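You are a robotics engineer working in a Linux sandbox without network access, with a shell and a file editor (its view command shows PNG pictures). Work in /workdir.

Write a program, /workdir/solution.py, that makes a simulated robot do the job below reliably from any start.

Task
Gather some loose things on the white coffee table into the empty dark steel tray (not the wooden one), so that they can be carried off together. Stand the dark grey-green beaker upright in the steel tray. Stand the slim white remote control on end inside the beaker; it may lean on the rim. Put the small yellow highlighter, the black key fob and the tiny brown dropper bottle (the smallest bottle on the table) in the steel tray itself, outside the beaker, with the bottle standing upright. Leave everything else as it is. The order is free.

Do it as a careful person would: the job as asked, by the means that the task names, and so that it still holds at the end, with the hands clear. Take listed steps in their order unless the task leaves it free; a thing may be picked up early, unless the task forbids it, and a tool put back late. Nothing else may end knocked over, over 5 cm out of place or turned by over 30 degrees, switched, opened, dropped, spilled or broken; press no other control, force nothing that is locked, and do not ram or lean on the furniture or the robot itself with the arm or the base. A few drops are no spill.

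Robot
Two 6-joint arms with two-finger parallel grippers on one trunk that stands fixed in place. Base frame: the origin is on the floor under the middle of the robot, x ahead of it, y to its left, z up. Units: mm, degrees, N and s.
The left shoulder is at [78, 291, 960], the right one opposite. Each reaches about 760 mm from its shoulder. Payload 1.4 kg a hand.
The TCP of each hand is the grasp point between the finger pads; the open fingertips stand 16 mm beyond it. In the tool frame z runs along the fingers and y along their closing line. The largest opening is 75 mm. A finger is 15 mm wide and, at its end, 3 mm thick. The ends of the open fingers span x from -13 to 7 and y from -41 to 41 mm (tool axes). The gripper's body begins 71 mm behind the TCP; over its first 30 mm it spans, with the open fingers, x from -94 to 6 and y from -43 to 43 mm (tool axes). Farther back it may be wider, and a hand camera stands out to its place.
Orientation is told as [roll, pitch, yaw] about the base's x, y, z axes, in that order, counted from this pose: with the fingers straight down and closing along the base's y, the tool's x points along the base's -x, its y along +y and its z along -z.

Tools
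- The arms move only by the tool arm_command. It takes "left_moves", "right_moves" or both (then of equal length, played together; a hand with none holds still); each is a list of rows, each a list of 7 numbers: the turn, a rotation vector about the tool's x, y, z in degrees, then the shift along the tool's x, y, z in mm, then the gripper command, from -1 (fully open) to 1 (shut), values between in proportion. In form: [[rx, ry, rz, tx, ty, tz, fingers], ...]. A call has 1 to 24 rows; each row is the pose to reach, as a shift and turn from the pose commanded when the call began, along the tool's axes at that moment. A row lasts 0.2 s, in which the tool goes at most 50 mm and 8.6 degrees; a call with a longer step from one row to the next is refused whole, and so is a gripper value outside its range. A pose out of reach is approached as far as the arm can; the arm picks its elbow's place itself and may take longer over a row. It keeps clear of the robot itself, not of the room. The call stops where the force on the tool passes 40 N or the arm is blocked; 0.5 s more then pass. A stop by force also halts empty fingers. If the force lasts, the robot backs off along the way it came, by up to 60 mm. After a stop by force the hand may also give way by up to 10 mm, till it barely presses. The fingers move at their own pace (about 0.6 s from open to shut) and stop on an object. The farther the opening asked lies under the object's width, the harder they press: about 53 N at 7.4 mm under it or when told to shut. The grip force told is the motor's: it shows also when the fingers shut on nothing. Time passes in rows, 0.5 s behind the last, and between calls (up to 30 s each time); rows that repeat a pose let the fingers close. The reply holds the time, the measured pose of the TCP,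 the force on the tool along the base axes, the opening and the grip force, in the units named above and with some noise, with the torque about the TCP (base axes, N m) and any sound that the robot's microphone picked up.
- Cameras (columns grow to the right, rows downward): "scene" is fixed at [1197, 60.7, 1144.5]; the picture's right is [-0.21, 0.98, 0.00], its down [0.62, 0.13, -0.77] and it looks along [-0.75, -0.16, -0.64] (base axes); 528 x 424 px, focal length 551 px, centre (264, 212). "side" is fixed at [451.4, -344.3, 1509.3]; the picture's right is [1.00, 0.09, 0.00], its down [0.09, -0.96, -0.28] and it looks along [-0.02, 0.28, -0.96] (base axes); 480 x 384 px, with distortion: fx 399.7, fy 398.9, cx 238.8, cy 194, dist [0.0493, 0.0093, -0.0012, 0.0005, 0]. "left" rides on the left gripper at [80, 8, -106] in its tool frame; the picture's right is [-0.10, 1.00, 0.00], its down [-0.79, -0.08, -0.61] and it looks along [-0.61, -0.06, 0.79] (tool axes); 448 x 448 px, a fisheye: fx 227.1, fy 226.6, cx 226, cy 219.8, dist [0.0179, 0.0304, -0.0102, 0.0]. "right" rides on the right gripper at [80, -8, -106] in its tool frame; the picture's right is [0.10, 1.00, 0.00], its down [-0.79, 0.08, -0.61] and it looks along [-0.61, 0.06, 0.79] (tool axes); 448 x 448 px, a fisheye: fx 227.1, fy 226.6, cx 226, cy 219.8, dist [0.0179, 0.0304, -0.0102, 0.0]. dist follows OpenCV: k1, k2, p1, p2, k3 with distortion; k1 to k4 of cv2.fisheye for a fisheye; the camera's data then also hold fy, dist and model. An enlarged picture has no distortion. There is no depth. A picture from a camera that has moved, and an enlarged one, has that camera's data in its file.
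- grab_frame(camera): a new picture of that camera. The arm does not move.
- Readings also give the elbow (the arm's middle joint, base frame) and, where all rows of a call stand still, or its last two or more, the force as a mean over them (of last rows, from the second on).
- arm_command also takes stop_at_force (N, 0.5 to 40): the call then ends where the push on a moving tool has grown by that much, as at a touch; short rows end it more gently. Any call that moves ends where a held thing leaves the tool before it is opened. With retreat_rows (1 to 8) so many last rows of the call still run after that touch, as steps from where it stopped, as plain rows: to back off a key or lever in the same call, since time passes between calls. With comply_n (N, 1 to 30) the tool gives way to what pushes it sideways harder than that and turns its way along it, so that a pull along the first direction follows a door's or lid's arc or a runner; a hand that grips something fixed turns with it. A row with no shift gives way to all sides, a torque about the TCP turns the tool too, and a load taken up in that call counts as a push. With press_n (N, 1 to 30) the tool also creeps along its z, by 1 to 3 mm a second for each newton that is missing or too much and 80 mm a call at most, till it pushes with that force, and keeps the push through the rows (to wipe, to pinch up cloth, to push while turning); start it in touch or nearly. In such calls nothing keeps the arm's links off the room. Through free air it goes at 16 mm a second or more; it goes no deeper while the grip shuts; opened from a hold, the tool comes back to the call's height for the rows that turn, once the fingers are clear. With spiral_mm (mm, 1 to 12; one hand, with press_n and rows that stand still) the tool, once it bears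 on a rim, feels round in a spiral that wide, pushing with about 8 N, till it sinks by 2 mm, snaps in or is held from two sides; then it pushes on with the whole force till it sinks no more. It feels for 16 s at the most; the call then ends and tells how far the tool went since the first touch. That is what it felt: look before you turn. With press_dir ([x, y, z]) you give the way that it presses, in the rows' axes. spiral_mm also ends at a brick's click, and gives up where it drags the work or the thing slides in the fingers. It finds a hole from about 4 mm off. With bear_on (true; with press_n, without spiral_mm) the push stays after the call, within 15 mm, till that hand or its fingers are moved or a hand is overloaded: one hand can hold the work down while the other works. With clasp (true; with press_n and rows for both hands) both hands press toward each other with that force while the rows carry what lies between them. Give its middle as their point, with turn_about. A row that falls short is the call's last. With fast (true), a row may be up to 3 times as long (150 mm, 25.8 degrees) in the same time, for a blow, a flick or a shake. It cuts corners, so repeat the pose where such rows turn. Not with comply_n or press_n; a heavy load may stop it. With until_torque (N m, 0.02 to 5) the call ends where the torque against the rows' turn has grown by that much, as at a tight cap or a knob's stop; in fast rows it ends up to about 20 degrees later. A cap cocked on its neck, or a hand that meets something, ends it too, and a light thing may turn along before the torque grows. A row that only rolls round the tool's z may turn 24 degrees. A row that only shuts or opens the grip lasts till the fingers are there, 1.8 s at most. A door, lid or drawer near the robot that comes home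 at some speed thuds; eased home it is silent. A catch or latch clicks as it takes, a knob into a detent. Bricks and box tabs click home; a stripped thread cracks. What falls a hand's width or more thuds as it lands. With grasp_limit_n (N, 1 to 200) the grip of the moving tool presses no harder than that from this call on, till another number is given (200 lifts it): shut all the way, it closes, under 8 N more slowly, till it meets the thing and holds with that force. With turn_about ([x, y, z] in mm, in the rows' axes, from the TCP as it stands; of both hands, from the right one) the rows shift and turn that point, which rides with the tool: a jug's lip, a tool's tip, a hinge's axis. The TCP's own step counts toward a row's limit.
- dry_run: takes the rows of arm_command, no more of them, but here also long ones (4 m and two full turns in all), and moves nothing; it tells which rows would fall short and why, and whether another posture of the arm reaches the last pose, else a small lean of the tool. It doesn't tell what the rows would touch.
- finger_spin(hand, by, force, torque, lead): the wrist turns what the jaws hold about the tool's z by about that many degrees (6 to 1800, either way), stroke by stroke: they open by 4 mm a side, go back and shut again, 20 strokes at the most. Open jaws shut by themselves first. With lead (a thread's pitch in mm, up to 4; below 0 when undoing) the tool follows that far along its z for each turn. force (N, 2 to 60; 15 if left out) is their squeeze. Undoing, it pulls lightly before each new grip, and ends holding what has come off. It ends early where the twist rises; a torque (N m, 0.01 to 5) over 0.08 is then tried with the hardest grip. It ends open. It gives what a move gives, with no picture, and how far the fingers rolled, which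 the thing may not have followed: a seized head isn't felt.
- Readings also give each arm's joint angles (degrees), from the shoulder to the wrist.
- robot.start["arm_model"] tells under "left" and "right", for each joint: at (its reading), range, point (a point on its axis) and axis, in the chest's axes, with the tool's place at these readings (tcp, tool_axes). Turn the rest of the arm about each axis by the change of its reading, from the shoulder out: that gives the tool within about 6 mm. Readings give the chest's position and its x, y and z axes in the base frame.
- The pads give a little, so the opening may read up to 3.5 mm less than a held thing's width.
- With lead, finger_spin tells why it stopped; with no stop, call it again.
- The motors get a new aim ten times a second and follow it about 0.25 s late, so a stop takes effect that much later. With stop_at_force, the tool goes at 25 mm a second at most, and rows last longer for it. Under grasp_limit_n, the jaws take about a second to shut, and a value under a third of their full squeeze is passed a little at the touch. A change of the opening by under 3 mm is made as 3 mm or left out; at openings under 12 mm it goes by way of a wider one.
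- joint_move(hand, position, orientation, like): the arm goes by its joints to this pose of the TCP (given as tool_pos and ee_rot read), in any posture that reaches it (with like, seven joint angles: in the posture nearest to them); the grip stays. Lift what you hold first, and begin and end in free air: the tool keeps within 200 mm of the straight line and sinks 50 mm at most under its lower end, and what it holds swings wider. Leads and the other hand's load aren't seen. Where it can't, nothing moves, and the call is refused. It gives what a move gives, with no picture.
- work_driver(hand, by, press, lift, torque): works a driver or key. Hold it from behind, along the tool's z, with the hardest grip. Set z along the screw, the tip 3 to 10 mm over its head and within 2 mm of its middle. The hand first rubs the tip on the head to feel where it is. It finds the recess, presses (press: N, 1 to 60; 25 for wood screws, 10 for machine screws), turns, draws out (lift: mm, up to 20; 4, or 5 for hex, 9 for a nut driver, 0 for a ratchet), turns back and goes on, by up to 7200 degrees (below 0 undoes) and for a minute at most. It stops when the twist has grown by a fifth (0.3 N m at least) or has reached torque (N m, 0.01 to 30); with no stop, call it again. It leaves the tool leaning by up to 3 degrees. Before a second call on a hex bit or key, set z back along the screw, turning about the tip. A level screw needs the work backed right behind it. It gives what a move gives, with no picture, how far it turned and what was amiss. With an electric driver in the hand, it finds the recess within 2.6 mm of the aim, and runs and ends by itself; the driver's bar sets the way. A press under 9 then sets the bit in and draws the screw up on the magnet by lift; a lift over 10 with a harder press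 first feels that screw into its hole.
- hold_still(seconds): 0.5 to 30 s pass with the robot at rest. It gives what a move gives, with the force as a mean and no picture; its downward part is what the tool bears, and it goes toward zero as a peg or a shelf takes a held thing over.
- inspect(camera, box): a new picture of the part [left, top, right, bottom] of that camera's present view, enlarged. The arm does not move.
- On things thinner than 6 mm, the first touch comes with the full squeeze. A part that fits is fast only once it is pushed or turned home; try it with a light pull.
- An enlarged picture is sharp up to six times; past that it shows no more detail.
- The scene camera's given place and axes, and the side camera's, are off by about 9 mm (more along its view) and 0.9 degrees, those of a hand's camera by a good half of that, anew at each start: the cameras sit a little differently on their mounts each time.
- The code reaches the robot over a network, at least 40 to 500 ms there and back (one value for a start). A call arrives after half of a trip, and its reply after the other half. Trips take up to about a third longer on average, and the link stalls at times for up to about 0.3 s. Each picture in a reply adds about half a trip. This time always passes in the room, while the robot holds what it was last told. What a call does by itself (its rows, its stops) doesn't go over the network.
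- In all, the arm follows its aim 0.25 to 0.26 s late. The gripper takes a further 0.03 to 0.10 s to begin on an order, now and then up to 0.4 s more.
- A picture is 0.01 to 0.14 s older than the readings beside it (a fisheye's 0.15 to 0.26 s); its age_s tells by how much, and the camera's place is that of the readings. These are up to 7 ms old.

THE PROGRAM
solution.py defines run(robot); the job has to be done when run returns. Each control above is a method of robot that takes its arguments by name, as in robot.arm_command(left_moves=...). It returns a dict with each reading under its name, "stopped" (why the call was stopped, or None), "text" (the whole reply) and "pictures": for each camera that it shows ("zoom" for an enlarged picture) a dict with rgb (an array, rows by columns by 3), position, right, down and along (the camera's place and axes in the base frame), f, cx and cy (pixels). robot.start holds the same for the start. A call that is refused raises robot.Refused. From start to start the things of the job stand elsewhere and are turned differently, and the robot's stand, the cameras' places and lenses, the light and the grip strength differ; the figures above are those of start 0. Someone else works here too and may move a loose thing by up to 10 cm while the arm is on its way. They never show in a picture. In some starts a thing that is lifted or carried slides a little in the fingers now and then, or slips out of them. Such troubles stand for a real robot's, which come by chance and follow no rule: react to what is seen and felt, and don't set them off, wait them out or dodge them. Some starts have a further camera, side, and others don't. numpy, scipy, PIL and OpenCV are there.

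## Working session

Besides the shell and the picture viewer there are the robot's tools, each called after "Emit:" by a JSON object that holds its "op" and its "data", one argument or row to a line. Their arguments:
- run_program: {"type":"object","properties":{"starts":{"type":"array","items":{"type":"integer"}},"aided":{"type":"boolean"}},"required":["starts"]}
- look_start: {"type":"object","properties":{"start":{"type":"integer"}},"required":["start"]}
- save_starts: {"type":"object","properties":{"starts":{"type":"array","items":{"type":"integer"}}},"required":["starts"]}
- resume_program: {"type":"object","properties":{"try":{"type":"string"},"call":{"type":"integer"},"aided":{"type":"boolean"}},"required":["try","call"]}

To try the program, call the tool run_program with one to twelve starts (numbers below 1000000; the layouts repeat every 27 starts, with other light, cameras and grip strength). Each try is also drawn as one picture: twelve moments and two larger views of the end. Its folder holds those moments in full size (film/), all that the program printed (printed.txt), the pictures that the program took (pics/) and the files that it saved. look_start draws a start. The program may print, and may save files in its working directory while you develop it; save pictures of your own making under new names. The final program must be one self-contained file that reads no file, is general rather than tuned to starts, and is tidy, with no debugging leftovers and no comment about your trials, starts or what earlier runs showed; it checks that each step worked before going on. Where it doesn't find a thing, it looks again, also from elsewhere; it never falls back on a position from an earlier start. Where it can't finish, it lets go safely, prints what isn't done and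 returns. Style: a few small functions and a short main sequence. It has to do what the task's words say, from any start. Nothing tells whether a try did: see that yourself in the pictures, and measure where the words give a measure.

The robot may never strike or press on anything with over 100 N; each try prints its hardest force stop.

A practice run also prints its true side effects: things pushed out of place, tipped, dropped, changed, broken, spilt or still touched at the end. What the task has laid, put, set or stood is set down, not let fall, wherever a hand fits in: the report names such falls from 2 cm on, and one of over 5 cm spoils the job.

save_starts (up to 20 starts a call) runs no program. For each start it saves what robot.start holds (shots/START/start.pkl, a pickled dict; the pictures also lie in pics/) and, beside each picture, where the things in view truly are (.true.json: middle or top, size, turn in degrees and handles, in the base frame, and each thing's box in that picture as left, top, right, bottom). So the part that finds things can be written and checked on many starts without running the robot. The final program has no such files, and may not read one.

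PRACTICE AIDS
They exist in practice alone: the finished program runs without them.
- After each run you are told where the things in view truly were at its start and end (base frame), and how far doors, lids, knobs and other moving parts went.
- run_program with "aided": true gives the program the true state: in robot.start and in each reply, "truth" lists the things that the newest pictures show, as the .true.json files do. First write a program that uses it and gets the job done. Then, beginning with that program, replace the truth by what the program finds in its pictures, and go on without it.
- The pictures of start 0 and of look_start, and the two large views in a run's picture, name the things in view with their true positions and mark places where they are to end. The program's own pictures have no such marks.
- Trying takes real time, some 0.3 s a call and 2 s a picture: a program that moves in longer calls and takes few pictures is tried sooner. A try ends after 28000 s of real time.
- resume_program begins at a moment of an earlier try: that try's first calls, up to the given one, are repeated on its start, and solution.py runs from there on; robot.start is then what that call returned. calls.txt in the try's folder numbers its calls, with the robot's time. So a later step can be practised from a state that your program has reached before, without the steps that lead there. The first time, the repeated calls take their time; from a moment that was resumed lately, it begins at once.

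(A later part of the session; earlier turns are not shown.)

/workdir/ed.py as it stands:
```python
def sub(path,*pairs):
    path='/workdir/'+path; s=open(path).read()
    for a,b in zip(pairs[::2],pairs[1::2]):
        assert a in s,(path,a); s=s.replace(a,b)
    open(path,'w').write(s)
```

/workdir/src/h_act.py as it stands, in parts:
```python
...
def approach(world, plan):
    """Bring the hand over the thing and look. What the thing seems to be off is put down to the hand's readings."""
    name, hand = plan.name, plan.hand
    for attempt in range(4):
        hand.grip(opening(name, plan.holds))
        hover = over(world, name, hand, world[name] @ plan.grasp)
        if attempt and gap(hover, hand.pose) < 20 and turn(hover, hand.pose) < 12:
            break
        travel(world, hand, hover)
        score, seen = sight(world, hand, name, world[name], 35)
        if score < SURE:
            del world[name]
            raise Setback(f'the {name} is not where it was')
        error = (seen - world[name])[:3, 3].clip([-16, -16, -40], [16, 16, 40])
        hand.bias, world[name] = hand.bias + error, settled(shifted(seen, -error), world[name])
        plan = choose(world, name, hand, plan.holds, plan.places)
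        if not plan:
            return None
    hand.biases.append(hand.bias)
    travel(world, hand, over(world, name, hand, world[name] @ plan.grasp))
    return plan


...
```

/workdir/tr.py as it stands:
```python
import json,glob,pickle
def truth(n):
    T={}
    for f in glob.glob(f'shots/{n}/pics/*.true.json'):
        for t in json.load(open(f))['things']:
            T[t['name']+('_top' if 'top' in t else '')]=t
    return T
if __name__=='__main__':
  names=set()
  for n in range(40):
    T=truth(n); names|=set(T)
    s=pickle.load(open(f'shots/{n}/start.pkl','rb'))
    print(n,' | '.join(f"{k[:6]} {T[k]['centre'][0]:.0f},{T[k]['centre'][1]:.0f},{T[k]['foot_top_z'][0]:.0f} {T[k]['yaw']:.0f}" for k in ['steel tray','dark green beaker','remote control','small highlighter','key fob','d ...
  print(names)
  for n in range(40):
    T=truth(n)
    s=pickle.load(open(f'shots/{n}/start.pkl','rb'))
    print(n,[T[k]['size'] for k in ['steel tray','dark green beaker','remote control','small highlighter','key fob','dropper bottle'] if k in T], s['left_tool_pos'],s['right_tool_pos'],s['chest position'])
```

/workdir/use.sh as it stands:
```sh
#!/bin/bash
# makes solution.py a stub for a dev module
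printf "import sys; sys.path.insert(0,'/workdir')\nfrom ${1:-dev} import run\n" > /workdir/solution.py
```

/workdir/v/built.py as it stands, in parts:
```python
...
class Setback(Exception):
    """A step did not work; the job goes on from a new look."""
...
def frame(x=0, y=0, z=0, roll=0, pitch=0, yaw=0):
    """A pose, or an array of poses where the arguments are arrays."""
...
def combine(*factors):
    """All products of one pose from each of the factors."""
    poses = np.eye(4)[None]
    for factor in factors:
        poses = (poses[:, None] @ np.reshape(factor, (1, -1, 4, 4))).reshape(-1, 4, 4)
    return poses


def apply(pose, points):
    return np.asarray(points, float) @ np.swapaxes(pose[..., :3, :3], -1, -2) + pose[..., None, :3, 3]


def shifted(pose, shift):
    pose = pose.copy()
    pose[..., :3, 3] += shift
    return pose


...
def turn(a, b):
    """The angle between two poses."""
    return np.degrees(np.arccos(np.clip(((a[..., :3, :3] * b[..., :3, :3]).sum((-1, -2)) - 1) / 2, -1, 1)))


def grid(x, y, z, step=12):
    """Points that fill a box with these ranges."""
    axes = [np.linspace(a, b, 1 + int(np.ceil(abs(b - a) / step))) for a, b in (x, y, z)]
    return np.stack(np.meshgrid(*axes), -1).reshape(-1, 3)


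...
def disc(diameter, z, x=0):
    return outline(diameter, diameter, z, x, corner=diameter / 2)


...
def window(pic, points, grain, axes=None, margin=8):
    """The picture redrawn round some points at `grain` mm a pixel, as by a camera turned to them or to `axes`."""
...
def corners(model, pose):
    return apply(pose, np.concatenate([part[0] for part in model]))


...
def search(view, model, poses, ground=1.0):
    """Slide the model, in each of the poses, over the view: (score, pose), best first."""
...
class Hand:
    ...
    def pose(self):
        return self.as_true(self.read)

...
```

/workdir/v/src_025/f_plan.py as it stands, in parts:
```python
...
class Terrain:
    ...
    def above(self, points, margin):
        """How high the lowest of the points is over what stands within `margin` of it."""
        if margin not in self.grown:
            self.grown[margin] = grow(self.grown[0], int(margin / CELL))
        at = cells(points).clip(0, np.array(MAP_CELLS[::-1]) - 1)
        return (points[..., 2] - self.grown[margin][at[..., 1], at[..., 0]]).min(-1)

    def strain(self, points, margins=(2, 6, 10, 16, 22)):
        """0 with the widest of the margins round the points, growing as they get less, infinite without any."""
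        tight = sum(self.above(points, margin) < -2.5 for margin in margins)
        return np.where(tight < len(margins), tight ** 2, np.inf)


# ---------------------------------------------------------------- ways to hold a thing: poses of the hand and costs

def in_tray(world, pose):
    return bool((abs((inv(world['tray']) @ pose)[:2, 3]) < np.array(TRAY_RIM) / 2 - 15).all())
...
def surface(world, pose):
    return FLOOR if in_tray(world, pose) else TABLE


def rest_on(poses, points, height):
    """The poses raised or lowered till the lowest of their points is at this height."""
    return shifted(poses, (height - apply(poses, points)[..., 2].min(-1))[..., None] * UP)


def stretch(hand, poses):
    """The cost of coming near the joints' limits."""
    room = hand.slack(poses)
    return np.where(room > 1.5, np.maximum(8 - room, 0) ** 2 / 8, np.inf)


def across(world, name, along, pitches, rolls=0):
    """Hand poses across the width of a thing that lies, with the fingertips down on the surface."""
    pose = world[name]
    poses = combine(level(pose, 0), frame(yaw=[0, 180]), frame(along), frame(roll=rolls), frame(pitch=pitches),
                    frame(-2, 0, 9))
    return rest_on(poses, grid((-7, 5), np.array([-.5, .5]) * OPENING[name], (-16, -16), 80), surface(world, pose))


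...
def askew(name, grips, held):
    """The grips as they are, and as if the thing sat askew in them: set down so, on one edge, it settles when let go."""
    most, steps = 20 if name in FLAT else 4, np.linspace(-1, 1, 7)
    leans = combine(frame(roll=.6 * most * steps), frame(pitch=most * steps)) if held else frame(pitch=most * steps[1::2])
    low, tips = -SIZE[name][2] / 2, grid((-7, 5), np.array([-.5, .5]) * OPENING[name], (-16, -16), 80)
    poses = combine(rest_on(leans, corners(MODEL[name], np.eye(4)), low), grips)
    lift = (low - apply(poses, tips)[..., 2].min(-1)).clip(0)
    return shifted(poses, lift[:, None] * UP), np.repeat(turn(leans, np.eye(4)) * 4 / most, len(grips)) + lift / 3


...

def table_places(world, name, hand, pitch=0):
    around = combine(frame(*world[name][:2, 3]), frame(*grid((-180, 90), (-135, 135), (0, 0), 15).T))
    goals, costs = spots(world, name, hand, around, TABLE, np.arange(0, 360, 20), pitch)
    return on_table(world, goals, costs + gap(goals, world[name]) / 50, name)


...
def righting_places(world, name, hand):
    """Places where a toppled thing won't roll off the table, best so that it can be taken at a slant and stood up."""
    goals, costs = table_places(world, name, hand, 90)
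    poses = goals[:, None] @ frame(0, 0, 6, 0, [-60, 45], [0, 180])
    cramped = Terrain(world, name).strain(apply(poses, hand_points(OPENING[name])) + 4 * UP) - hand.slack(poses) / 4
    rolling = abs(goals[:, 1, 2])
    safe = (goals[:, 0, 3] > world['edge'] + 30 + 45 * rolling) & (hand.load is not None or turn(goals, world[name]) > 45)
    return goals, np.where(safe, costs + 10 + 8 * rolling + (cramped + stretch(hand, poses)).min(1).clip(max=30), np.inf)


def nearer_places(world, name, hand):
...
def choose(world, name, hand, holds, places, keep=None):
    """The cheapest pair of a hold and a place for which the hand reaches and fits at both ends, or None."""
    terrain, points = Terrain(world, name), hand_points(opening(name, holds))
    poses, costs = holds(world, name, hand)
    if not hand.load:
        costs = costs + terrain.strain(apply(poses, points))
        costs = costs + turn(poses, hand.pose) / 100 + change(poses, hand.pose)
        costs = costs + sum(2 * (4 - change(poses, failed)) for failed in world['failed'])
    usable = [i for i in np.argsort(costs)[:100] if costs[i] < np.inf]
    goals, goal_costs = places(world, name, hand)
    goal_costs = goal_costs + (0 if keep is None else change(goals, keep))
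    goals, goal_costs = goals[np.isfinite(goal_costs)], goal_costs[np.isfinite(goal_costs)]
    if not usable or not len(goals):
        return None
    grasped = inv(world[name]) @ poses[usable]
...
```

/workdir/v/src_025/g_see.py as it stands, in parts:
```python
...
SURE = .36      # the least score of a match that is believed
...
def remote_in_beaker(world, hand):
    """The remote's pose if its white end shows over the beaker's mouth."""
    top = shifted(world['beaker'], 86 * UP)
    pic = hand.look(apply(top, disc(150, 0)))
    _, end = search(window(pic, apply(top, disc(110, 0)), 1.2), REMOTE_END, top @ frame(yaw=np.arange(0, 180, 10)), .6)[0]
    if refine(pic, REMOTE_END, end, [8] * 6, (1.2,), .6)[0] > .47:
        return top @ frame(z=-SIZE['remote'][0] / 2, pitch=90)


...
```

View /workdir/v/a.jpg

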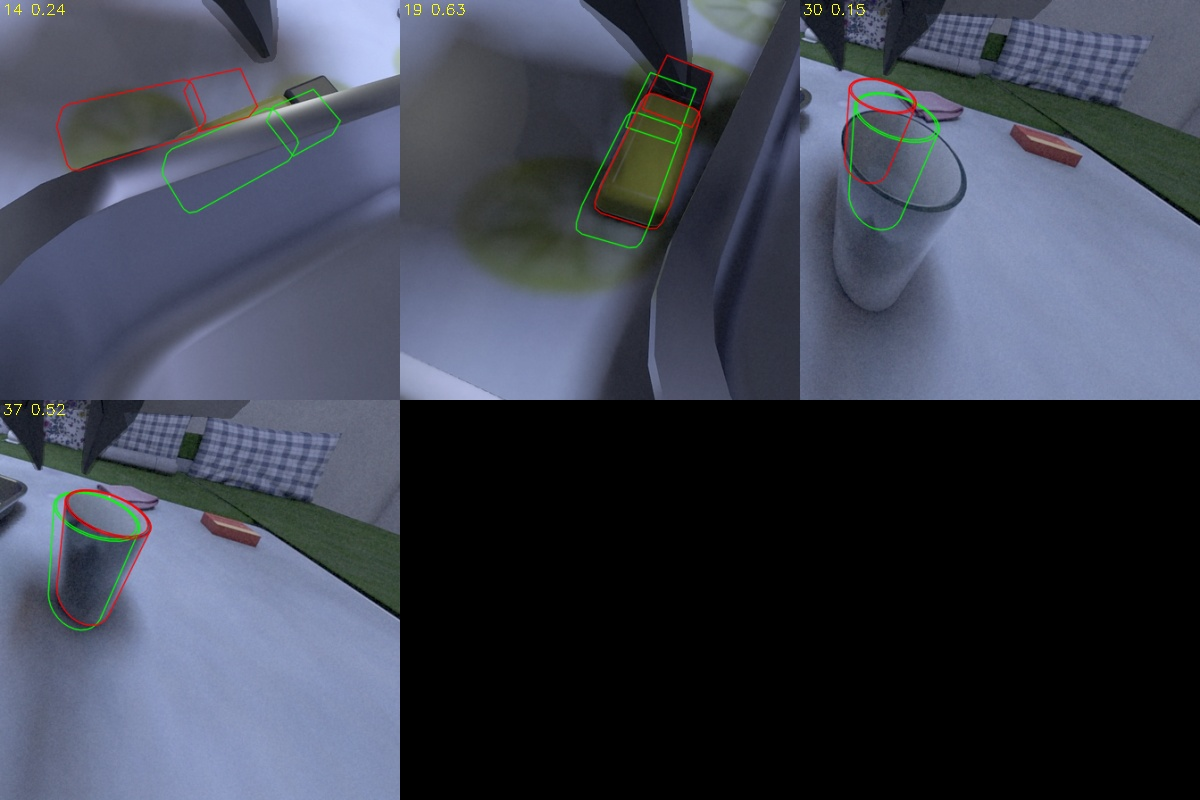

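```bash
cd /workdir && python3 - <<'E'
from ed import sub
sub('src/f_plan.py',
'''        return np.where(tight < len(margins), tight ** 2, np.inf)
''','''        return np.where(tight < len(margins), tight ** 2, np.inf)

    def hides(self, pose, eyes):
        """Whether something stands between the pose and each of the eyes."""
        return self.above(pose[:3, 3] + np.linspace(0, .5, 20)[:, None] * (eyes - pose)[:, None, :3, 3], 0) < 0
''',
'''        costs = costs + terrain.strain(apply(poses, points))
''','''        eyes = shifted(poses @ hand.camera.pose, 45 * UP)
        costs = costs + terrain.strain(apply(poses, points)) + 8 * terrain.hides(world[name], eyes)
''',
'''def across(world''','''def fingertips(name):
    return grid((-7, 5), np.array([-.5, .5]) * OPENING[name], (-16, -16), 80)


def across(world''',
'''    return rest_on(poses, grid((-7, 5), np.array([-.5, .5]) * OPENING[name], (-16, -16), 80), surface(world, pose))
''','''    return rest_on(poses, fingertips(name), surface(world, pose))
''',
'''    """The grips as they are, and as if the thing sat askew in them: set down so, on one edge, it settles when let go."""
    most, steps = 20 if name in FLAT else 4, np.linspace(-1, 1, 7)
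    leans = combine(frame(roll=.6 * most * steps), frame(pitch=most * steps)) if held else frame(pitch=most * steps[1::2])
    low, tips = -SIZE[name][2] / 2, grid((-7, 5), np.array([-.5, .5]) * OPENING[name], (-16, -16), 80)
    poses = combine(rest_on(leans, corners(MODEL[name], np.eye(4)), low), grips)
    lift = (low - apply(poses, tips)[..., 2].min(-1)).clip(0)
''','''    """The grips, also with the thing leaning a little: set down so, on one edge, it settles when let go."""
    most, low = 20 if name in FLAT else 4, -SIZE[name][2] / 2
    angles = np.linspace(-most, most, 7)
    leans = combine(frame(roll=.6 * angles), frame(pitch=angles)) if held else frame(pitch=angles[1::2])
    poses = combine(rest_on(leans, corners(MODEL[name], np.eye(4)), low), grips)
    lift = (low - apply(poses, fingertips(name))[..., 2].min(-1)).clip(0)
''',
'''def table_places(world, name, hand, pitch=0):
''','''def table_places(world, name, hand, pitch=0):
    """Free places on the table round the thing."""
''',
'''    rolling = abs(goals[:, 1, 2])
    safe = (goals[:, 0, 3] > world['edge'] + 30 + 45 * rolling) & (hand.load is not None or turn(goals, world[name]) > 45)
    return goals, np.where(safe, costs + 10 + 8 * rolling + (cramped + stretch(hand, poses)).min(1).clip(max=30), np.inf)
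''','''    rolling = abs(goals[:, 1, 2])
    costs = costs + 10 + 8 * rolling + (cramped + stretch(hand, poses)).min(1).clip(max=30)
    safe = goals[:, 0, 3] > world['edge'] + 30 + 45 * rolling
    return goals, np.where(safe & (hand.load is not None or turn(goals, world[name]) > 45), costs, np.inf)
''')
sub('src/g_see.py',
'''    _, end = search(window(pic, apply(top, disc(110, 0)), 1.2), REMOTE_END, top @ frame(yaw=np.arange(0, 180, 10)), .6)[0]
''','''    view = window(pic, apply(top, disc(110, 0)), 1.2)
    _, end = search(view, REMOTE_END, top @ frame(yaw=np.arange(0, 180, 10)), .6)[0]
''')
sub('src/h_act.py',
'''        if score < SURE:
            del world[name]
            raise Setback(f'the {name} is not where it was')
''','''        if score < SURE:
            world['failed'].append(world.pop(name) @ plan.grasp)
            raise Setback(f'the {name} is not where it was')
''')
E
awk 'length>120{print FILENAME": "FNR": "length}' src/*.py; cat t5.py | head -50; cat dv.py | head -30
```

```text
from dv import *
from tr import truth
class Stub:
    def __init__(s,side): s.side=side; s.pose=frame(450,150*SIDES[side],800); s.bias=np.zeros(3); s.load=None
    shoulder=property(lambda s: shifted(shoulder(s.side),-s.bias))
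    def slack(s,p): return slack(s.side,shifted(p,s.bias))
def world_of(n):
    t=truth(n); T=list(t.values()); w={k:true_pose(T,k) for k in NAME}
    bx,by=w['bottle'][:2,3]; 
    tin=[v for k,v in t.items() if k=='tall red tea tin']
    if tin: bx,by=tin[0]['centre'][0]-87,tin[0]['centre'][1]-195
    w['clutter']={'left':[outline(500,500,490,bx+245,by+115+250),outline(450,450,700,bx+245,by+115+250)]}
    w['failed']=[]; w['edge']=w['bottle'][0,3]-14
    return w
if __name__=='__main__':
  for a in sys.argv[1:]:
    n=int(a); w=world_of(n%27); s=f'{n}: '; t0=time.time(); hands=[Stub('left'),Stub('right')]
    rng=np.random.default_rng(n+1)
    if n>=27:
        for h in hands: h.bias=np.random.default_rng(n).normal(0,7,3)
    for i in range(14):
        p=next_plan(w,hands)
        if not p: break
        w[p.name]=p.goal
        if n>=27:
            w[p.name]=spun(shifted(p.goal,rng.normal(0,3,3)*[1,1,0]),rng.normal(0,20 if p.holds is presses else 3))
        s+=f"{p.hand.side[0].upper()}{p.name[:3]}:{p.places.__name__[:4]}({p.cost:.0f}) "
    print(s,'OK' if all(finished(w,k) for k in SIZE) else 'FAIL',round(time.time()-t0),flush=True)
# dev helpers: loads the src parts into this namespace
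import glob,pickle,time,sys,os
for _f in sorted(glob.glob('/workdir/src/[a-y]_*.py')): exec(compile(open(_f).read(),_f,'exec'))
from mont import mont
np.set_printoptions(precision=1,suppress=True,linewidth=200)
NAME={'remote':'remote control','fob':'key fob','highlighter':'small highlighter','bottle':'dropper bottle','beaker':'dark green beaker','tray':'steel tray'}
def true_pose(T,k):
    t=[t for t in T if t['name']==NAME[k] and 'centre' in t][0]
    if k=='tray': return frame(*t['centre'][:2],RIM,yaw=(t['yaw']+180)%180-90)
    P=frame(*t['centre'][:2],t['foot_top_z'][0]+SIZE[k][2]/2,yaw=t['yaw'] if k not in('bottle','beaker') else 0)
    return P@frame(-12) if k=='fob' else P
def bright(im): return (255*(im/255)**.6).astype(np.uint8)
def overlay(pic,model,T,im,col=(255,0,0)):
    for pts0,c,marks in model:
        for pts in [pts0]+[f[0] for f in marks]:
            cv2.polylines(im,[cv2.convexHull((project(pic,apply(T,pts)).clip(-1e4,1e4)*16).astype(np.int32))],True,col,1,cv2.LINE_AA,4)
def hand_of(r,h): return frame(*r[h+'_tool_pos'],*r[h+'_ee_rot'])
def pics(pat):
    for f in sorted(glob.glob(pat)):
        last={}
        for tag,r in pickle.load(open(f,'rb')):
            last={**last,**r}
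            if tag!='start':
                for c,p in r.get('pictures',{}).items(): yield f.split('/')[1],tag,picture(p),last
def numbers(pose):
    """The inverse of frame()."""
    r = pose[:3, :3]
    angles = np.arctan2([r[2, 1], -r[2, 0], r[1, 0]], [r[2, 2], np.hypot(r[0, 0], r[1, 0]), r[0, 0]])
    return np.r_[pose[:3, 3], np.degrees(angles)]
```

```bash
cd /workdir && sed -i 's/s.bias=np.zeros(3); s.load=None/s.bias=np.zeros(3); s.load=None; s.camera=Picture(frame(-80,8*SIDES[side],106),0,0)/' t5.py && (timeout 560 python3 t5.py $(seq 27 40) > v/o1.txt 2>&1 & timeout 560 python3 t5.py $(seq 41 53) > v/o2.txt 2>&1; wait); cat v/o1.txt v/o2.txt
```

```text
27: Lbot:tray(10) Lhig:near(28) Lhig:tray(20) Lfob:near(66) Rbot:asid(20) Lfob:tray(10) Rbea:tray(6) Rrem:in_b(5)  OK 13
28: Lbot:tray(7) Lfob:tray(17) Lhig:tray(24) Rbea:tray(5) Rrem:in_b(4)  OK 4
29: Lbot:tray(6) Lhig:tray(6) Lfob:near(25) Lfob:tray(10) Rbea:tray(8) Rrem:in_b(5)  OK 6
30: Lbot:tray(5) Lhig:tray(16) Lfob:near(30) Lfob:tray(10) Rbea:tray(6) Rrem:in_b(5)  OK 5
31: Lbot:tray(5) Lhig:tray(7) Lfob:tray(10) Rbea:tray(5) Rrem:hand(17) Rrem:in_b(5)  OK 3
32: Lbot:tray(5) Lhig:tray(10) Lfob:tray(19) Rbea:tray(5) Rrem:in_b(5)  OK 2
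33: Lbot:tray(5) Lhig:tray(5) Lfob:tray(13) Rbea:tray(5) Rrem:in_b(5)  OK 3
34: Lbot:tray(7) Lhig:tray(8) Lfob:near(25) Lfob:tray(12) Rbea:tray(5) Rrem:in_b(5)  OK 5
35: Lbot:tray(9) Lfob:tray(19) Lhig:tray(22) Rbea:tray(7) Rrem:hand(16) Rrem:in_b(5)  OK 4
36: Lbot:tray(6) Lhig:tray(12) Lfob:near(29) Lfob:tray(12) Rbea:tray(5) Rrem:in_b(5)  OK 5
37: Lbot:tray(20) Rbot:asid(40) Lhig:tray(29) Lfob:near(42) Rhig:near(57) Lfob:tray(37) Rbea:tray(7) Rrem:in_b(11)  OK 8
38: Lbot:tray(6) Lhig:near(20) Lhig:tray(6) Lfob:tray(17) Rbea:tray(7) Rrem:hand(18) Rrem:in_b(5)  OK 4
39: Lbot:tray(9) Lhig:near(27) Lhig:tray(10) Rbot:asid(33) Lfob:tray(20) Rbea:tray(6) Rrem:hand(24) Rrem:in_b(5)  OK 6
40: Lbot:tray(7) Lfob:tray(7) Lhig:near(35) Lhig:tray(9) Rbea:tray(6) Rrem:in_b(5)  OK 4
41: Lbot:tray(5) Lhig:tray(11) Lfob:near(22) Lfob:tray(9) Rbea:tray(6) Rrem:hand(18) Rrem:in_b(5)  OK 6
42: Lbot:tray(6) Lhig:tray(8) Lfob:near(40) Lfob:tray(14) Rbea:tray(5) Rrem:near(17) Rrem:in_b(5)  OK 9
43: Lbot:tray(8) Lhig:tray(31) Lfob:near(47) Lfob:near(30) Lfob:tray(20) Rbea:tray(7) Rrem:hand(18) Rrem:in_b(5)  OK 10
44: Lbot:tray(10) Rbot:asid(20) Lhig:tray(10) Lfob:near(77) Rhig:near(35) Lfob:tray(14) Rbea:tray(7) Rrem:near(21) Rrem:in_b(5)  OK 7
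45: Lbot:tray(6) Lhig:tray(5) Lfob:tray(9) Rbea:tray(6) Rrem:hand(16) Rrem:in_b(5)  OK 3
46: Lbot:tray(5) Lhig:tray(6) Lfob:near(21) Lfob:tray(8) Rbea:tray(6) Rrem:in_b(5)  OK 4
47: Lbot:tray(7) Lhig:tray(10) Lfob:near(77) Rhig:asid(19) Lfob:tray(8) Rbea:tray(6) Rrem:hand(18) Rrem:in_b(5)  OK 9
48: Lbot:tray(6) Lhig:tray(20) Lfob:near(20) Lfob:tray(8) Rbea:tray(5) Rrem:in_b(5)  OK 6
49: Lbot:tray(7) Lhig:tray(15) Lfob:near(26) Lfob:tray(11) Rbea:tray(6) Rrem:in_b(5)  OK 4
50: Lbot:tray(7) Lhig:tray(14) Lfob:near(38) Lfob:tray(20) Rbea:tray(5) Rrem:hand(18) Rrem:in_b(5)  OK 5
51: Lbot:tray(7) Lhig:near(18) Lhig:tray(7) Lfob:near(26) Lfob:tray(13) Rbea:tray(7) Rrem:in_b(5)  OK 4
52: Lbot:tray(7) Lhig:tray(6) Lfob:near(25) Lfob:tray(12) Rbea:tray(5) Rrem:in_b(5)  OK 4
53: Lbot:tray(5) Lfob:near(14) Lfob:tray(5) Lhig:tray(10) Rbea:tray(5) Rrem:in_b(5)  OK 4
```

```bash
cd /workdir && cp -r src v/src_026 && ./use.sh && cat solution.py
```

```text
import sys; sys.path.insert(0,'/workdir')
from dev import run
```

Emit:
{"op": "run_program", "data": {
  "starts": [150,153,154,159,160,161,135,136]
}}

```text
start 150: the program ran to its end; ended at 442 s after 369 calls; force stops 0; side effects: none; picture: runs/026_start150/film.png
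truly, at the start (base frame, mm): dark green beaker middle [577.0, -373.0, 479.0], turned -163.0 degrees; steel tray top [496.0, -54.0, 427.0], turned -92.0 degrees; remote control middle [402.0, -272.0, 433.0], turned 41.0 degrees; tea cup top [577.0, -373.0, 430.0], turned -163.0 degrees; small highlighter middle [427.0, 210.0, 431.0], turned 120.0 degrees; key fob middle [636.0, 159.0, 432.0], turned -86.0 degrees; dropper bottle middle [330.0, 190.0, 459.0], turned -90.0 degrees; tall red tea tin lid middle [417.0, 385.0, 667.0], turned -92.0 degrees; lid middle [330.0, 190.0, 488.0], turned -90.0 degrees; tall red tea tin middle [417.0, 385.0, 569.0], turned -92.0 degrees; round red tea caddy lid middle [586.0, 374.0, 634.0], turned -90.0 degrees; orange tea tin lid middle [414.0, 479.0, 630.0], turned -92.0 degrees; round red tea caddy middle [586.0, 374.0, 548.0], turned -90.0 degrees; slim red tea caddy lid middle [539.0, 461.0, 614.0], turned -90.0 degrees; steel tray middle [496.0, -54.0, 449.0], turned -92.0 degrees; orange tea tin middle [414.0, 479.0, 548.0], turned -92.0 degrees
truly, at the end (base frame, mm): dark green beaker middle [543.0, -84.0, 483.0], turned -106.0 degrees; steel tray top [496.0, -54.0, 427.0], turned -92.0 degrees; remote control middle [543.0, -80.0, 501.0], turned 91.0 degrees; tea cup top [543.0, -84.0, 434.0], turned -106.0 degrees; small highlighter middle [396.0, -24.0, 435.0], turned 18.0 degrees; key fob middle [403.0, 38.0, 436.0], turned -17.0 degrees; dropper bottle middle [488.0, 10.0, 463.0], turned -92.0 degrees; tall red tea tin lid middle [417.0, 385.0, 667.0], turned -92.0 degrees; orange tea tin lid middle [414.0, 479.0, 630.0], turned -92.0 degrees; tall red tea tin middle [417.0, 385.0, 569.0], turned -92.0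 degrees; round red tea caddy lid middle [586.0, 374.0, 634.0], turned -90.0 degrees; slim red tea caddy lid middle [539.0, 461.0, 614.0], turned -90.0 degrees; lid middle [488.0, 10.0, 492.0], turned -92.0 degrees; orange tea tin middle [414.0, 479.0, 548.0], turned -92.0 degrees; round red tea caddy middle [586.0, 374.0, 548.0], turned -90.0 degrees; steel tray middle [496.0, -54.0, 449.0], turned -92.0 degrees
the left arm was stopped: stopped in row 9 (left hand): the held thing left the tool; the commanded pose is now the measured one
Everything is in the tray.

start 153: the program ran to its end; ended at 461 s after 345 calls; force stops 0; side effects: none; picture: runs/026_start153/film.png
truly, at the start (base frame, mm): dark green beaker middle [588.0, -259.0, 479.0], turned 170.0 degrees; steel tray top [547.0, 28.0, 427.0], turned 85.0 degrees; remote control middle [444.0, -325.0, 433.0], turned 11.0 degrees; tea cup top [588.0, -259.0, 430.0], turned 170.0 degrees; small highlighter middle [450.0, 284.0, 431.0], turned -12.0 degrees; key fob middle [568.0, 255.0, 432.0], turned -155.0 degrees; dropper bottle middle [380.0, 240.0, 459.0], turned -90.0 degrees; tall red tea tin lid middle [467.0, 435.0, 667.0], turned -92.0 degrees; lid middle [380.0, 240.0, 488.0], turned -90.0 degrees; tall red tea tin middle [467.0, 435.0, 569.0], turned -92.0 degrees; round red tea caddy lid middle [636.0, 424.0, 634.0], turned -90.0 degrees; orange tea tin lid middle [464.0, 529.0, 630.0], turned -92.0 degrees; slim red tea caddy lid middle [589.0, 511.0, 614.0], turned -90.0 degrees; round red tea caddy middle [636.0, 424.0, 548.0], turned -90.0 degrees; orange tea tin middle [464.0, 529.0, 548.0], turned -92.0 degrees; slim red tea caddy middle [589.0, 511.0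, 537.0], turned -90.0 degrees
truly, at the end (base frame, mm): dark green beaker middle [589.0, -29.0, 483.0], turned 161.0 degrees; steel tray top [547.0, 28.0, 427.0], turned 85.0 degrees; remote control middle [595.0, -28.0, 501.0], turned 4.0 degrees; tea cup top [589.0, -29.0, 434.0], turned 161.0 degrees; small highlighter middle [432.0, 31.0, 435.0], turned -65.0 degrees; key fob middle [463.0, 80.0, 436.0], turned 135.0 degrees; dropper bottle middle [518.0, 96.0, 463.0], turned -122.0 degrees; tall red tea tin lid middle [467.0, 435.0, 667.0], turned -92.0 degrees; orange tea tin lid middle [464.0, 529.0, 630.0], turned -92.0 degrees; tall red tea tin middle [467.0, 435.0, 569.0], turned -92.0 degrees; round red tea caddy lid middle [636.0, 424.0, 634.0], turned -90.0 degrees; slim red tea caddy lid middle [589.0, 511.0, 614.0], turned -90.0 degrees; orange tea tin middle [464.0, 529.0, 548.0], turned -92.0 degrees; lid middle [518.0, 96.0, 492.0], turned -122.0 degrees; round red tea caddy middle [636.0, 424.0, 548.0], turned -90.0 degrees; slim red tea caddy middle [589.0, 511.0, 537.0], turned -90.0 degrees
Everything is in the tray.

start 154: the program ran to its end; ended at 459 s after 348 calls; force stops 0; side effects: none; picture: runs/026_start154/film.png
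truly, at the start (base frame, mm): dark green beaker middle [528.0, -288.0, 479.0], turned 90.0 degrees; steel tray top [522.0, 28.0, 427.0], turned -91.0 degrees; remote control middle [326.0, -298.0, 433.0], turned 121.0 degrees; tea cup top [528.0, -288.0, 430.0], turned 90.0 degrees; small highlighter middle [394.0, 266.0, 431.0], turned 72.0 degrees; key fob middle [582.0, 266.0, 432.0], turned 132.0 degrees; dropper bottle middle [330.0, 240.0, 459.0], turned -90.0 degrees; lid middle [330.0, 240.0, 488.0], turned -90.0 degrees; tall red tea tin lid middle [417.0, 435.0, 667.0], turned -92.0 degrees; tall red tea tin middle [417.0, 435.0, 569.0], turned -92.0 degrees; steel tray middle [522.0, 28.0, 449.0], turned -91.0 degrees; round red tea caddy lid middle [586.0, 424.0, 634.0], turned -90.0 degrees; orange tea tin lid middle [414.0, 529.0, 630.0], turned -92.0 degrees; round red tea caddy middle [586.0, 424.0, 548.0], turned -90.0 degrees; slim red tea caddy lid middle [539.0, 512.0, 614.0], turned -90.0 degrees; orange tea tin middle [414.0, 529.0, 548.0], turned -92.0 degrees
truly, at the end (base frame, mm): dark green beaker middle [571.0, -15.0, 483.0], turned 68.0 degrees; steel tray top [522.0, 28.0, 427.0], turned -91.0 degrees; remote control middle [573.0, -18.0, 501.0], turned 131.0 degrees; tea cup top [571.0, -15.0, 434.0], turned 68.0 degrees; small highlighter middle [398.0, 36.0, 435.0], turned -104.0 degrees; key fob middle [450.0, 97.0, 436.0], turned 158.0 degrees; dropper bottle middle [535.0, 96.0, 463.0], turned -112.0 degrees; tall red tea tin lid middle [417.0, 435.0, 667.0], turned -92.0 degrees; orange tea tin lid middle [414.0, 529.0, 630.0], turned -92.0 degrees; round red tea caddy lid middle [586.0, 424.0, 634.0], turned -90.0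 degrees; tall red tea tin middle [417.0, 435.0, 569.0], turned -92.0 degrees; slim red tea caddy lid middle [539.0, 512.0, 614.0], turned -90.0 degrees; orange tea tin middle [414.0, 529.0, 548.0], turned -92.0 degrees; round red tea caddy middle [586.0, 424.0, 548.0], turned -90.0 degrees; slim red tea caddy middle [539.0, 512.0, 537.0], turned -90.0 degrees; lid middle [535.0, 96.0, 492.0], turned -112.0 degrees
Everything is in the tray.

start 159: the program ran to its end; ended at 517 s after 413 calls; force stops 0; side effects: none; picture: runs/026_start159/film.png
truly, at the start (base frame, mm): dark green beaker middle [585.0, -223.0, 479.0], turned 78.0 degrees; steel tray top [572.0, 2.0, 427.0], turned 91.0 degrees; remote control middle [444.0, -289.0, 433.0], turned -132.0 degrees; tea cup top [585.0, -223.0, 430.0], turned 78.0 degrees; small highlighter middle [563.0, 201.0, 431.0], turned 74.0 degrees; key fob middle [618.0, 221.0, 432.0], turned 82.0 degrees; dropper bottle middle [380.0, 240.0, 459.0], turned -90.0 degrees; lid middle [380.0, 240.0, 488.0], turned -90.0 degrees; tall red tea tin lid middle [467.0, 435.0, 667.0], turned -92.0 degrees; tall red tea tin middle [467.0, 435.0, 569.0], turned -92.0 degrees; round red tea caddy lid middle [636.0, 424.0, 634.0], turned -90.0 degrees; orange tea tin lid middle [464.0, 529.0, 630.0], turned -92.0 degrees; round red tea caddy middle [636.0, 424.0, 548.0], turned -90.0 degrees; slim red tea caddy lid middle [589.0, 512.0, 614.0], turned -90.0 degrees; steel tray middle [572.0, 2.0, 449.0], turned 91.0 degrees; orange tea tin middle [464.0, 529.0, 548.0], turned -92.0 degrees
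truly, at the end (base frame, mm): dark green beaker middle [603.0, -33.0, 483.0], turned 150.0 degrees; steel tray top [572.0, 2.0, 427.0], turned 91.0 degrees; remote control middle [604.0, -28.0, 501.0], turned 79.0 degrees; tea cup top [603.0, -33.0, 434.0], turned 150.0 degrees; small highlighter middle [462.0, -4.0, 435.0], turned -59.0 degrees; key fob middle [494.0, 48.0, 436.0], turned -38.0 degrees; dropper bottle middle [529.0, 71.0, 463.0], turned -108.0 degrees; tall red tea tin lid middle [467.0, 435.0, 667.0], turned -92.0 degrees; orange tea tin lid middle [464.0, 529.0, 630.0], turned -92.0 degrees; tall red tea tin middle [467.0, 435.0, 569.0], turned -92.0 degrees; round red tea caddy lid middle [636.0, 424.0, 634.0], turned -90.0 degrees; slim red tea caddy lid middle [589.0, 512.0, 614.0], turned -90.0 degrees; lid middle [529.0, 71.0, 492.0], turned -108.0 degrees; orange tea tin middle [464.0, 529.0, 548.0], turned -92.0 degrees; steel tray middle [572.0, 2.0, 449.0], turned 91.0 degrees; round red tea caddy middle [636.0, 424.0, 548.0], turned -90.0 degrees
truly, parts that move: coffee table drawer slides from 0 (shut) to 320 (open) mm: 0 at the start, 0 to 0 on the way, 0 at the end
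the highlighter did not come to rest as it should
the fob did not come to rest as it should
Everything is in the tray.

start 160: the program ran to its end; ended at 520 s after 423 calls; force stops 0; side effects: none; picture: runs/026_start160/film.png
truly, at the start (base frame, mm): dark green beaker middle [607.0, -324.0, 479.0], turned -139.0 degrees; steel tray top [540.0, -40.0, 427.0], turned -90.0 degrees; remote control middle [443.0, -283.0, 433.0], turned 90.0 degrees; tea cup top [607.0, -324.0, 430.0], turned -139.0 degrees; small highlighter middle [443.0, 180.0, 431.0], turned 7.0 degrees; key fob middle [633.0, 176.0, 432.0], turned 18.0 degrees; dropper bottle middle [380.0, 190.0, 459.0], turned -90.0 degrees; lid middle [380.0, 190.0, 488.0], turned -90.0 degrees; tall red tea tin lid middle [467.0, 385.0, 667.0], turned -92.0 degrees; tall red tea tin middle [467.0, 385.0, 569.0], turned -92.0 degrees; round red tea caddy lid middle [636.0, 374.0, 634.0], turned -90.0 degrees; steel tray middle [540.0, -40.0, 449.0], turned -90.0 degrees; orange tea tin lid middle [464.0, 479.0, 630.0], turned -92.0 degrees; round red tea caddy middle [636.0, 374.0, 548.0], turned -90.0 degrees; slim red tea caddy lid middle [589.0, 462.0, 614.0], turned -90.0 degrees; orange tea tin middle [464.0, 479.0, 548.0], turned -92.0 degrees
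truly, at the end (base frame, mm): dark green beaker middle [595.0, -71.0, 483.0], turned -102.0 degrees; steel tray top [540.0, -39.0, 427.0], turned -90.0 degrees; remote control middle [600.0, -68.0, 501.0], turned -164.0 degrees; tea cup top [595.0, -71.0, 434.0], turned -102.0 degrees; small highlighter middle [429.0, -44.0, 435.0], turned -60.0 degrees; key fob middle [493.0, 7.0, 436.0], turned -20.0 degrees; dropper bottle middle [408.0, -102.0, 463.0], turned -108.0 degrees; tall red tea tin lid middle [467.0, 385.0, 667.0], turned -92.0 degrees; orange tea tin lid middle [464.0, 479.0, 630.0], turned -92.0 degrees; tall red tea tin middle [467.0, 385.0, 569.0], turned -92.0 degrees; round red tea caddy lid middle [636.0, 374.0, 634.0], turned -90.0 degrees; lid middle [408.0, -102.0, 492.0], turned -108.0 degrees; slim red tea caddy lid middle [589.0, 462.0, 614.0], turned -90.0 degrees; orange tea tin middle [464.0, 479.0, 548.0], turned -92.0 degrees; round red tea caddy middle [636.0, 374.0, 548.0], turned -90.0 degrees; slim red tea caddy middle [589.0, 462.0, 537.0], turned -90.0 degrees
the right arm was stopped: stopped in row 4 (right hand): the held thing left the tool; the commanded pose is now the measured one
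Everything is in the tray.

start 161: the program ran to its end; ended at 459 s after 381 calls; force stops 0; side effects: none; picture: runs/026_start161/film.png
truly, at the start (base frame, mm): dark green beaker middle [629.0, -247.0, 479.0], turned 43.0 degrees; steel tray top [490.0, -40.0, 427.0], turned -90.0 degrees; remote control middle [424.0, -347.0, 433.0], turned 79.0 degrees; tea cup top [629.0, -247.0, 430.0], turned 43.0 degrees; small highlighter middle [540.0, 218.0, 431.0], turned 52.0 degrees; key fob middle [444.0, 140.0, 432.0], turned -177.0 degrees; dropper bottle middle [330.0, 190.0, 459.0], turned -90.0 degrees; lid middle [330.0, 190.0, 488.0], turned -90.0 degrees; tall red tea tin lid middle [417.0, 385.0, 667.0], turned -92.0 degrees; tall red tea tin middle [417.0, 385.0, 569.0], turned -92.0 degrees; round red tea caddy lid middle [586.0, 374.0, 634.0], turned -90.0 degrees; orange tea tin lid middle [414.0, 479.0, 630.0], turned -92.0 degrees; steel tray middle [490.0, -40.0, 449.0], turned -90.0 degrees; round red tea caddy middle [586.0, 374.0, 548.0], turned -90.0 degrees; slim red tea caddy lid middle [539.0, 461.0, 614.0], turned -90.0 degrees; orange tea tin middle [414.0, 479.0, 548.0], turned -92.0 degrees
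truly, at the end (base frame, mm): dark green beaker middle [564.0, -64.0, 483.0], turned 8.0 degrees; steel tray top [490.0, -40.0, 427.0], turned -90.0 degrees; remote control middle [570.0, -65.0, 501.0], turned 167.0 degrees; tea cup top [564.0, -64.0, 434.0], turned 8.0 degrees; small highlighter middle [392.0, -78.0, 435.0], turned -22.0 degrees; key fob middle [391.0, 9.0, 436.0], turned 40.0 degrees; dropper bottle middle [486.0, 15.0, 463.0], turned -131.0 degrees; tall red tea tin lid middle [417.0, 385.0, 667.0], turned -92.0 degrees; orange tea tin lid middle [414.0, 479.0, 630.0], turned -92.0 degrees; tall red tea tin middle [417.0, 385.0, 569.0], turned -92.0 degrees; round red tea caddy lid middle [586.0, 374.0, 634.0], turned -90.0 degrees; slim red tea caddy lid middle [539.0, 461.0, 614.0], turned -90.0 degrees; orange tea tin middle [414.0, 479.0, 548.0], turned -92.0 degrees; lid middle [486.0, 15.0, 492.0], turned -131.0 degrees; round red tea caddy middle [586.0, 374.0, 548.0], turned -90.0 degrees; steel tray middle [490.0, -40.0, 449.0], turned -90.0 degrees
the highlighter is not in the hand
Everything is in the tray.

start 135: the program ran to its end; ended at 499 s after 407 calls; force stops 0; side effects: none; picture: runs/026_start135/film.png
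truly, at the start (base frame, mm): dark green beaker middle [598.0, -347.0, 479.0], turned -148.0 degrees; steel tray top [590.0, -90.0, 427.0], turned -90.0 degrees; remote control middle [457.0, -352.0, 433.0], turned -118.0 degrees; tea cup top [598.0, -347.0, 430.0], turned -148.0 degrees; small highlighter middle [440.0, 208.0, 431.0], turned -33.0 degrees; key fob middle [632.0, 144.0, 432.0], turned 42.0 degrees; dropper bottle middle [430.0, 140.0, 459.0], turned -90.0 degrees; tall red tea tin lid middle [517.0, 335.0, 667.0], turned -92.0 degrees; lid middle [430.0, 140.0, 488.0], turned -90.0 degrees; tall red tea tin middle [517.0, 335.0, 569.0], turned -92.0 degrees; orange tea tin lid middle [514.0, 429.0, 630.0], turned -92.0 degrees; round red tea caddy lid middle [686.0, 324.0, 634.0], turned -90.0 degrees; orange tea tin middle [514.0, 429.0, 548.0], turned -92.0 degrees; slim red tea caddy lid middle [639.0, 412.0, 614.0], turned -90.0 degrees; round red tea caddy middle [686.0, 324.0, 548.0], turned -90.0 degrees; steel tray middle [590.0, -90.0, 449.0], turned -90.0 degrees
truly, at the end (base frame, mm): dark green beaker middle [631.0, -120.0, 483.0], turned -166.0 degrees; steel tray top [590.0, -90.0, 427.0], turned -90.0 degrees; remote control middle [636.0, -121.0, 501.0], turned -11.0 degrees; tea cup top [631.0, -120.0, 434.0], turned -166.0 degrees; small highlighter middle [480.0, -51.0, 435.0], turned -61.0 degrees; key fob middle [532.0, -43.0, 436.0], turned -60.0 degrees; dropper bottle middle [490.0, -144.0, 463.0], turned -92.0 degrees; tall red tea tin lid middle [517.0, 335.0, 667.0], turned -92.0 degrees; orange tea tin lid middle [514.0, 429.0, 630.0], turned -92.0 degrees; lid middle [490.0, -144.0, 492.0], turned -92.0 degrees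; tall red tea tin middle [517.0, 335.0, 569.0], turned -92.0 degrees; round red tea caddy lid middle [686.0, 324.0, 634.0], turned -90.0 degrees; orange tea tin middle [514.0, 429.0, 548.0], turned -92.0 degrees; slim red tea caddy lid middle [639.0, 412.0, 614.0], turned -90.0 degrees; steel tray middle [590.0, -90.0, 449.0], turned -90.0 degrees; round red tea caddy middle [686.0, 324.0, 548.0], turned -90.0 degrees
truly, parts that move: coffee table drawer slides from 0 (shut) to 320 (open) mm: 0 at the start, 0 to 0 on the way, 0 at the end
the highlighter is not where it was
Everything is in the tray.

start 136: the program ran to its end; ended at 401 s after 322 calls; force stops 0; side effects: none; picture: runs/026_start136/film.png
truly, at the start (base frame, mm): dark green beaker middle [557.0, -343.0, 479.0], turned 148.0 degrees; steel tray top [537.0, -86.0, 427.0], turned 93.0 degrees; remote control middle [365.0, -309.0, 433.0], turned 140.0 degrees; tea cup top [557.0, -343.0, 430.0], turned 148.0 degrees; small highlighter middle [566.0, 172.0, 431.0], turned -50.0 degrees; key fob middle [579.0, 258.0, 432.0], turned 11.0 degrees; dropper bottle middle [330.0, 190.0, 459.0], turned -90.0 degrees; lid middle [330.0, 190.0, 488.0], turned -90.0 degrees; tall red tea tin lid middle [417.0, 385.0, 667.0], turned -92.0 degrees; tall red tea tin middle [417.0, 385.0, 569.0], turned -92.0 degrees; steel tray middle [537.0, -86.0, 449.0], turned 93.0 degrees; round red tea caddy lid middle [586.0, 374.0, 634.0], turned -90.0 degrees; round red tea caddy middle [586.0, 374.0, 548.0], turned -90.0 degrees; orange tea tin lid middle [414.0, 479.0, 630.0], turned -92.0 degrees; slim red tea caddy lid middle [539.0, 461.0, 614.0], turned -90.0 degrees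; orange tea tin middle [414.0, 479.0, 548.0], turned -92.0 degrees
truly, at the end (base frame, mm): dark green beaker middle [585.0, -117.0, 483.0], turned -156.0 degrees; steel tray top [537.0, -86.0, 427.0], turned 93.0 degrees; remote control middle [582.0, -113.0, 501.0], turned -51.0 degrees; tea cup top [585.0, -117.0, 434.0], turned -156.0 degrees; small highlighter middle [429.0, -116.0, 435.0], turned -74.0 degrees; key fob middle [442.0, -53.0, 436.0], turned -77.0 degrees; dropper bottle middle [494.0, -13.0, 463.0], turned -113.0 degrees; tall red tea tin lid middle [417.0, 385.0, 667.0], turned -92.0 degrees; round red tea caddy lid middle [586.0, 374.0, 634.0], turned -90.0 degrees; orange tea tin lid middle [414.0, 479.0, 630.0], turned -92.0 degrees; tall red tea tin middle [417.0, 385.0, 569.0], turned -92.0 degrees; slim red tea caddy lid middle [539.0, 461.0, 614.0], turned -90.0 degrees; lid middle [494.0, -13.0, 492.0], turned -113.0 degrees; round red tea caddy middle [586.0, 374.0, 548.0], turned -90.0 degrees; orange tea tin middle [414.0, 479.0, 548.0], turned -92.0 degrees; steel tray middle [537.0, -86.0, 449.0], turned 93.0 degrees
the right arm was stopped: stopped in row 4 (right hand): the held thing left the tool; the commanded pose is now the measured one
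Everything is in the tray.
```

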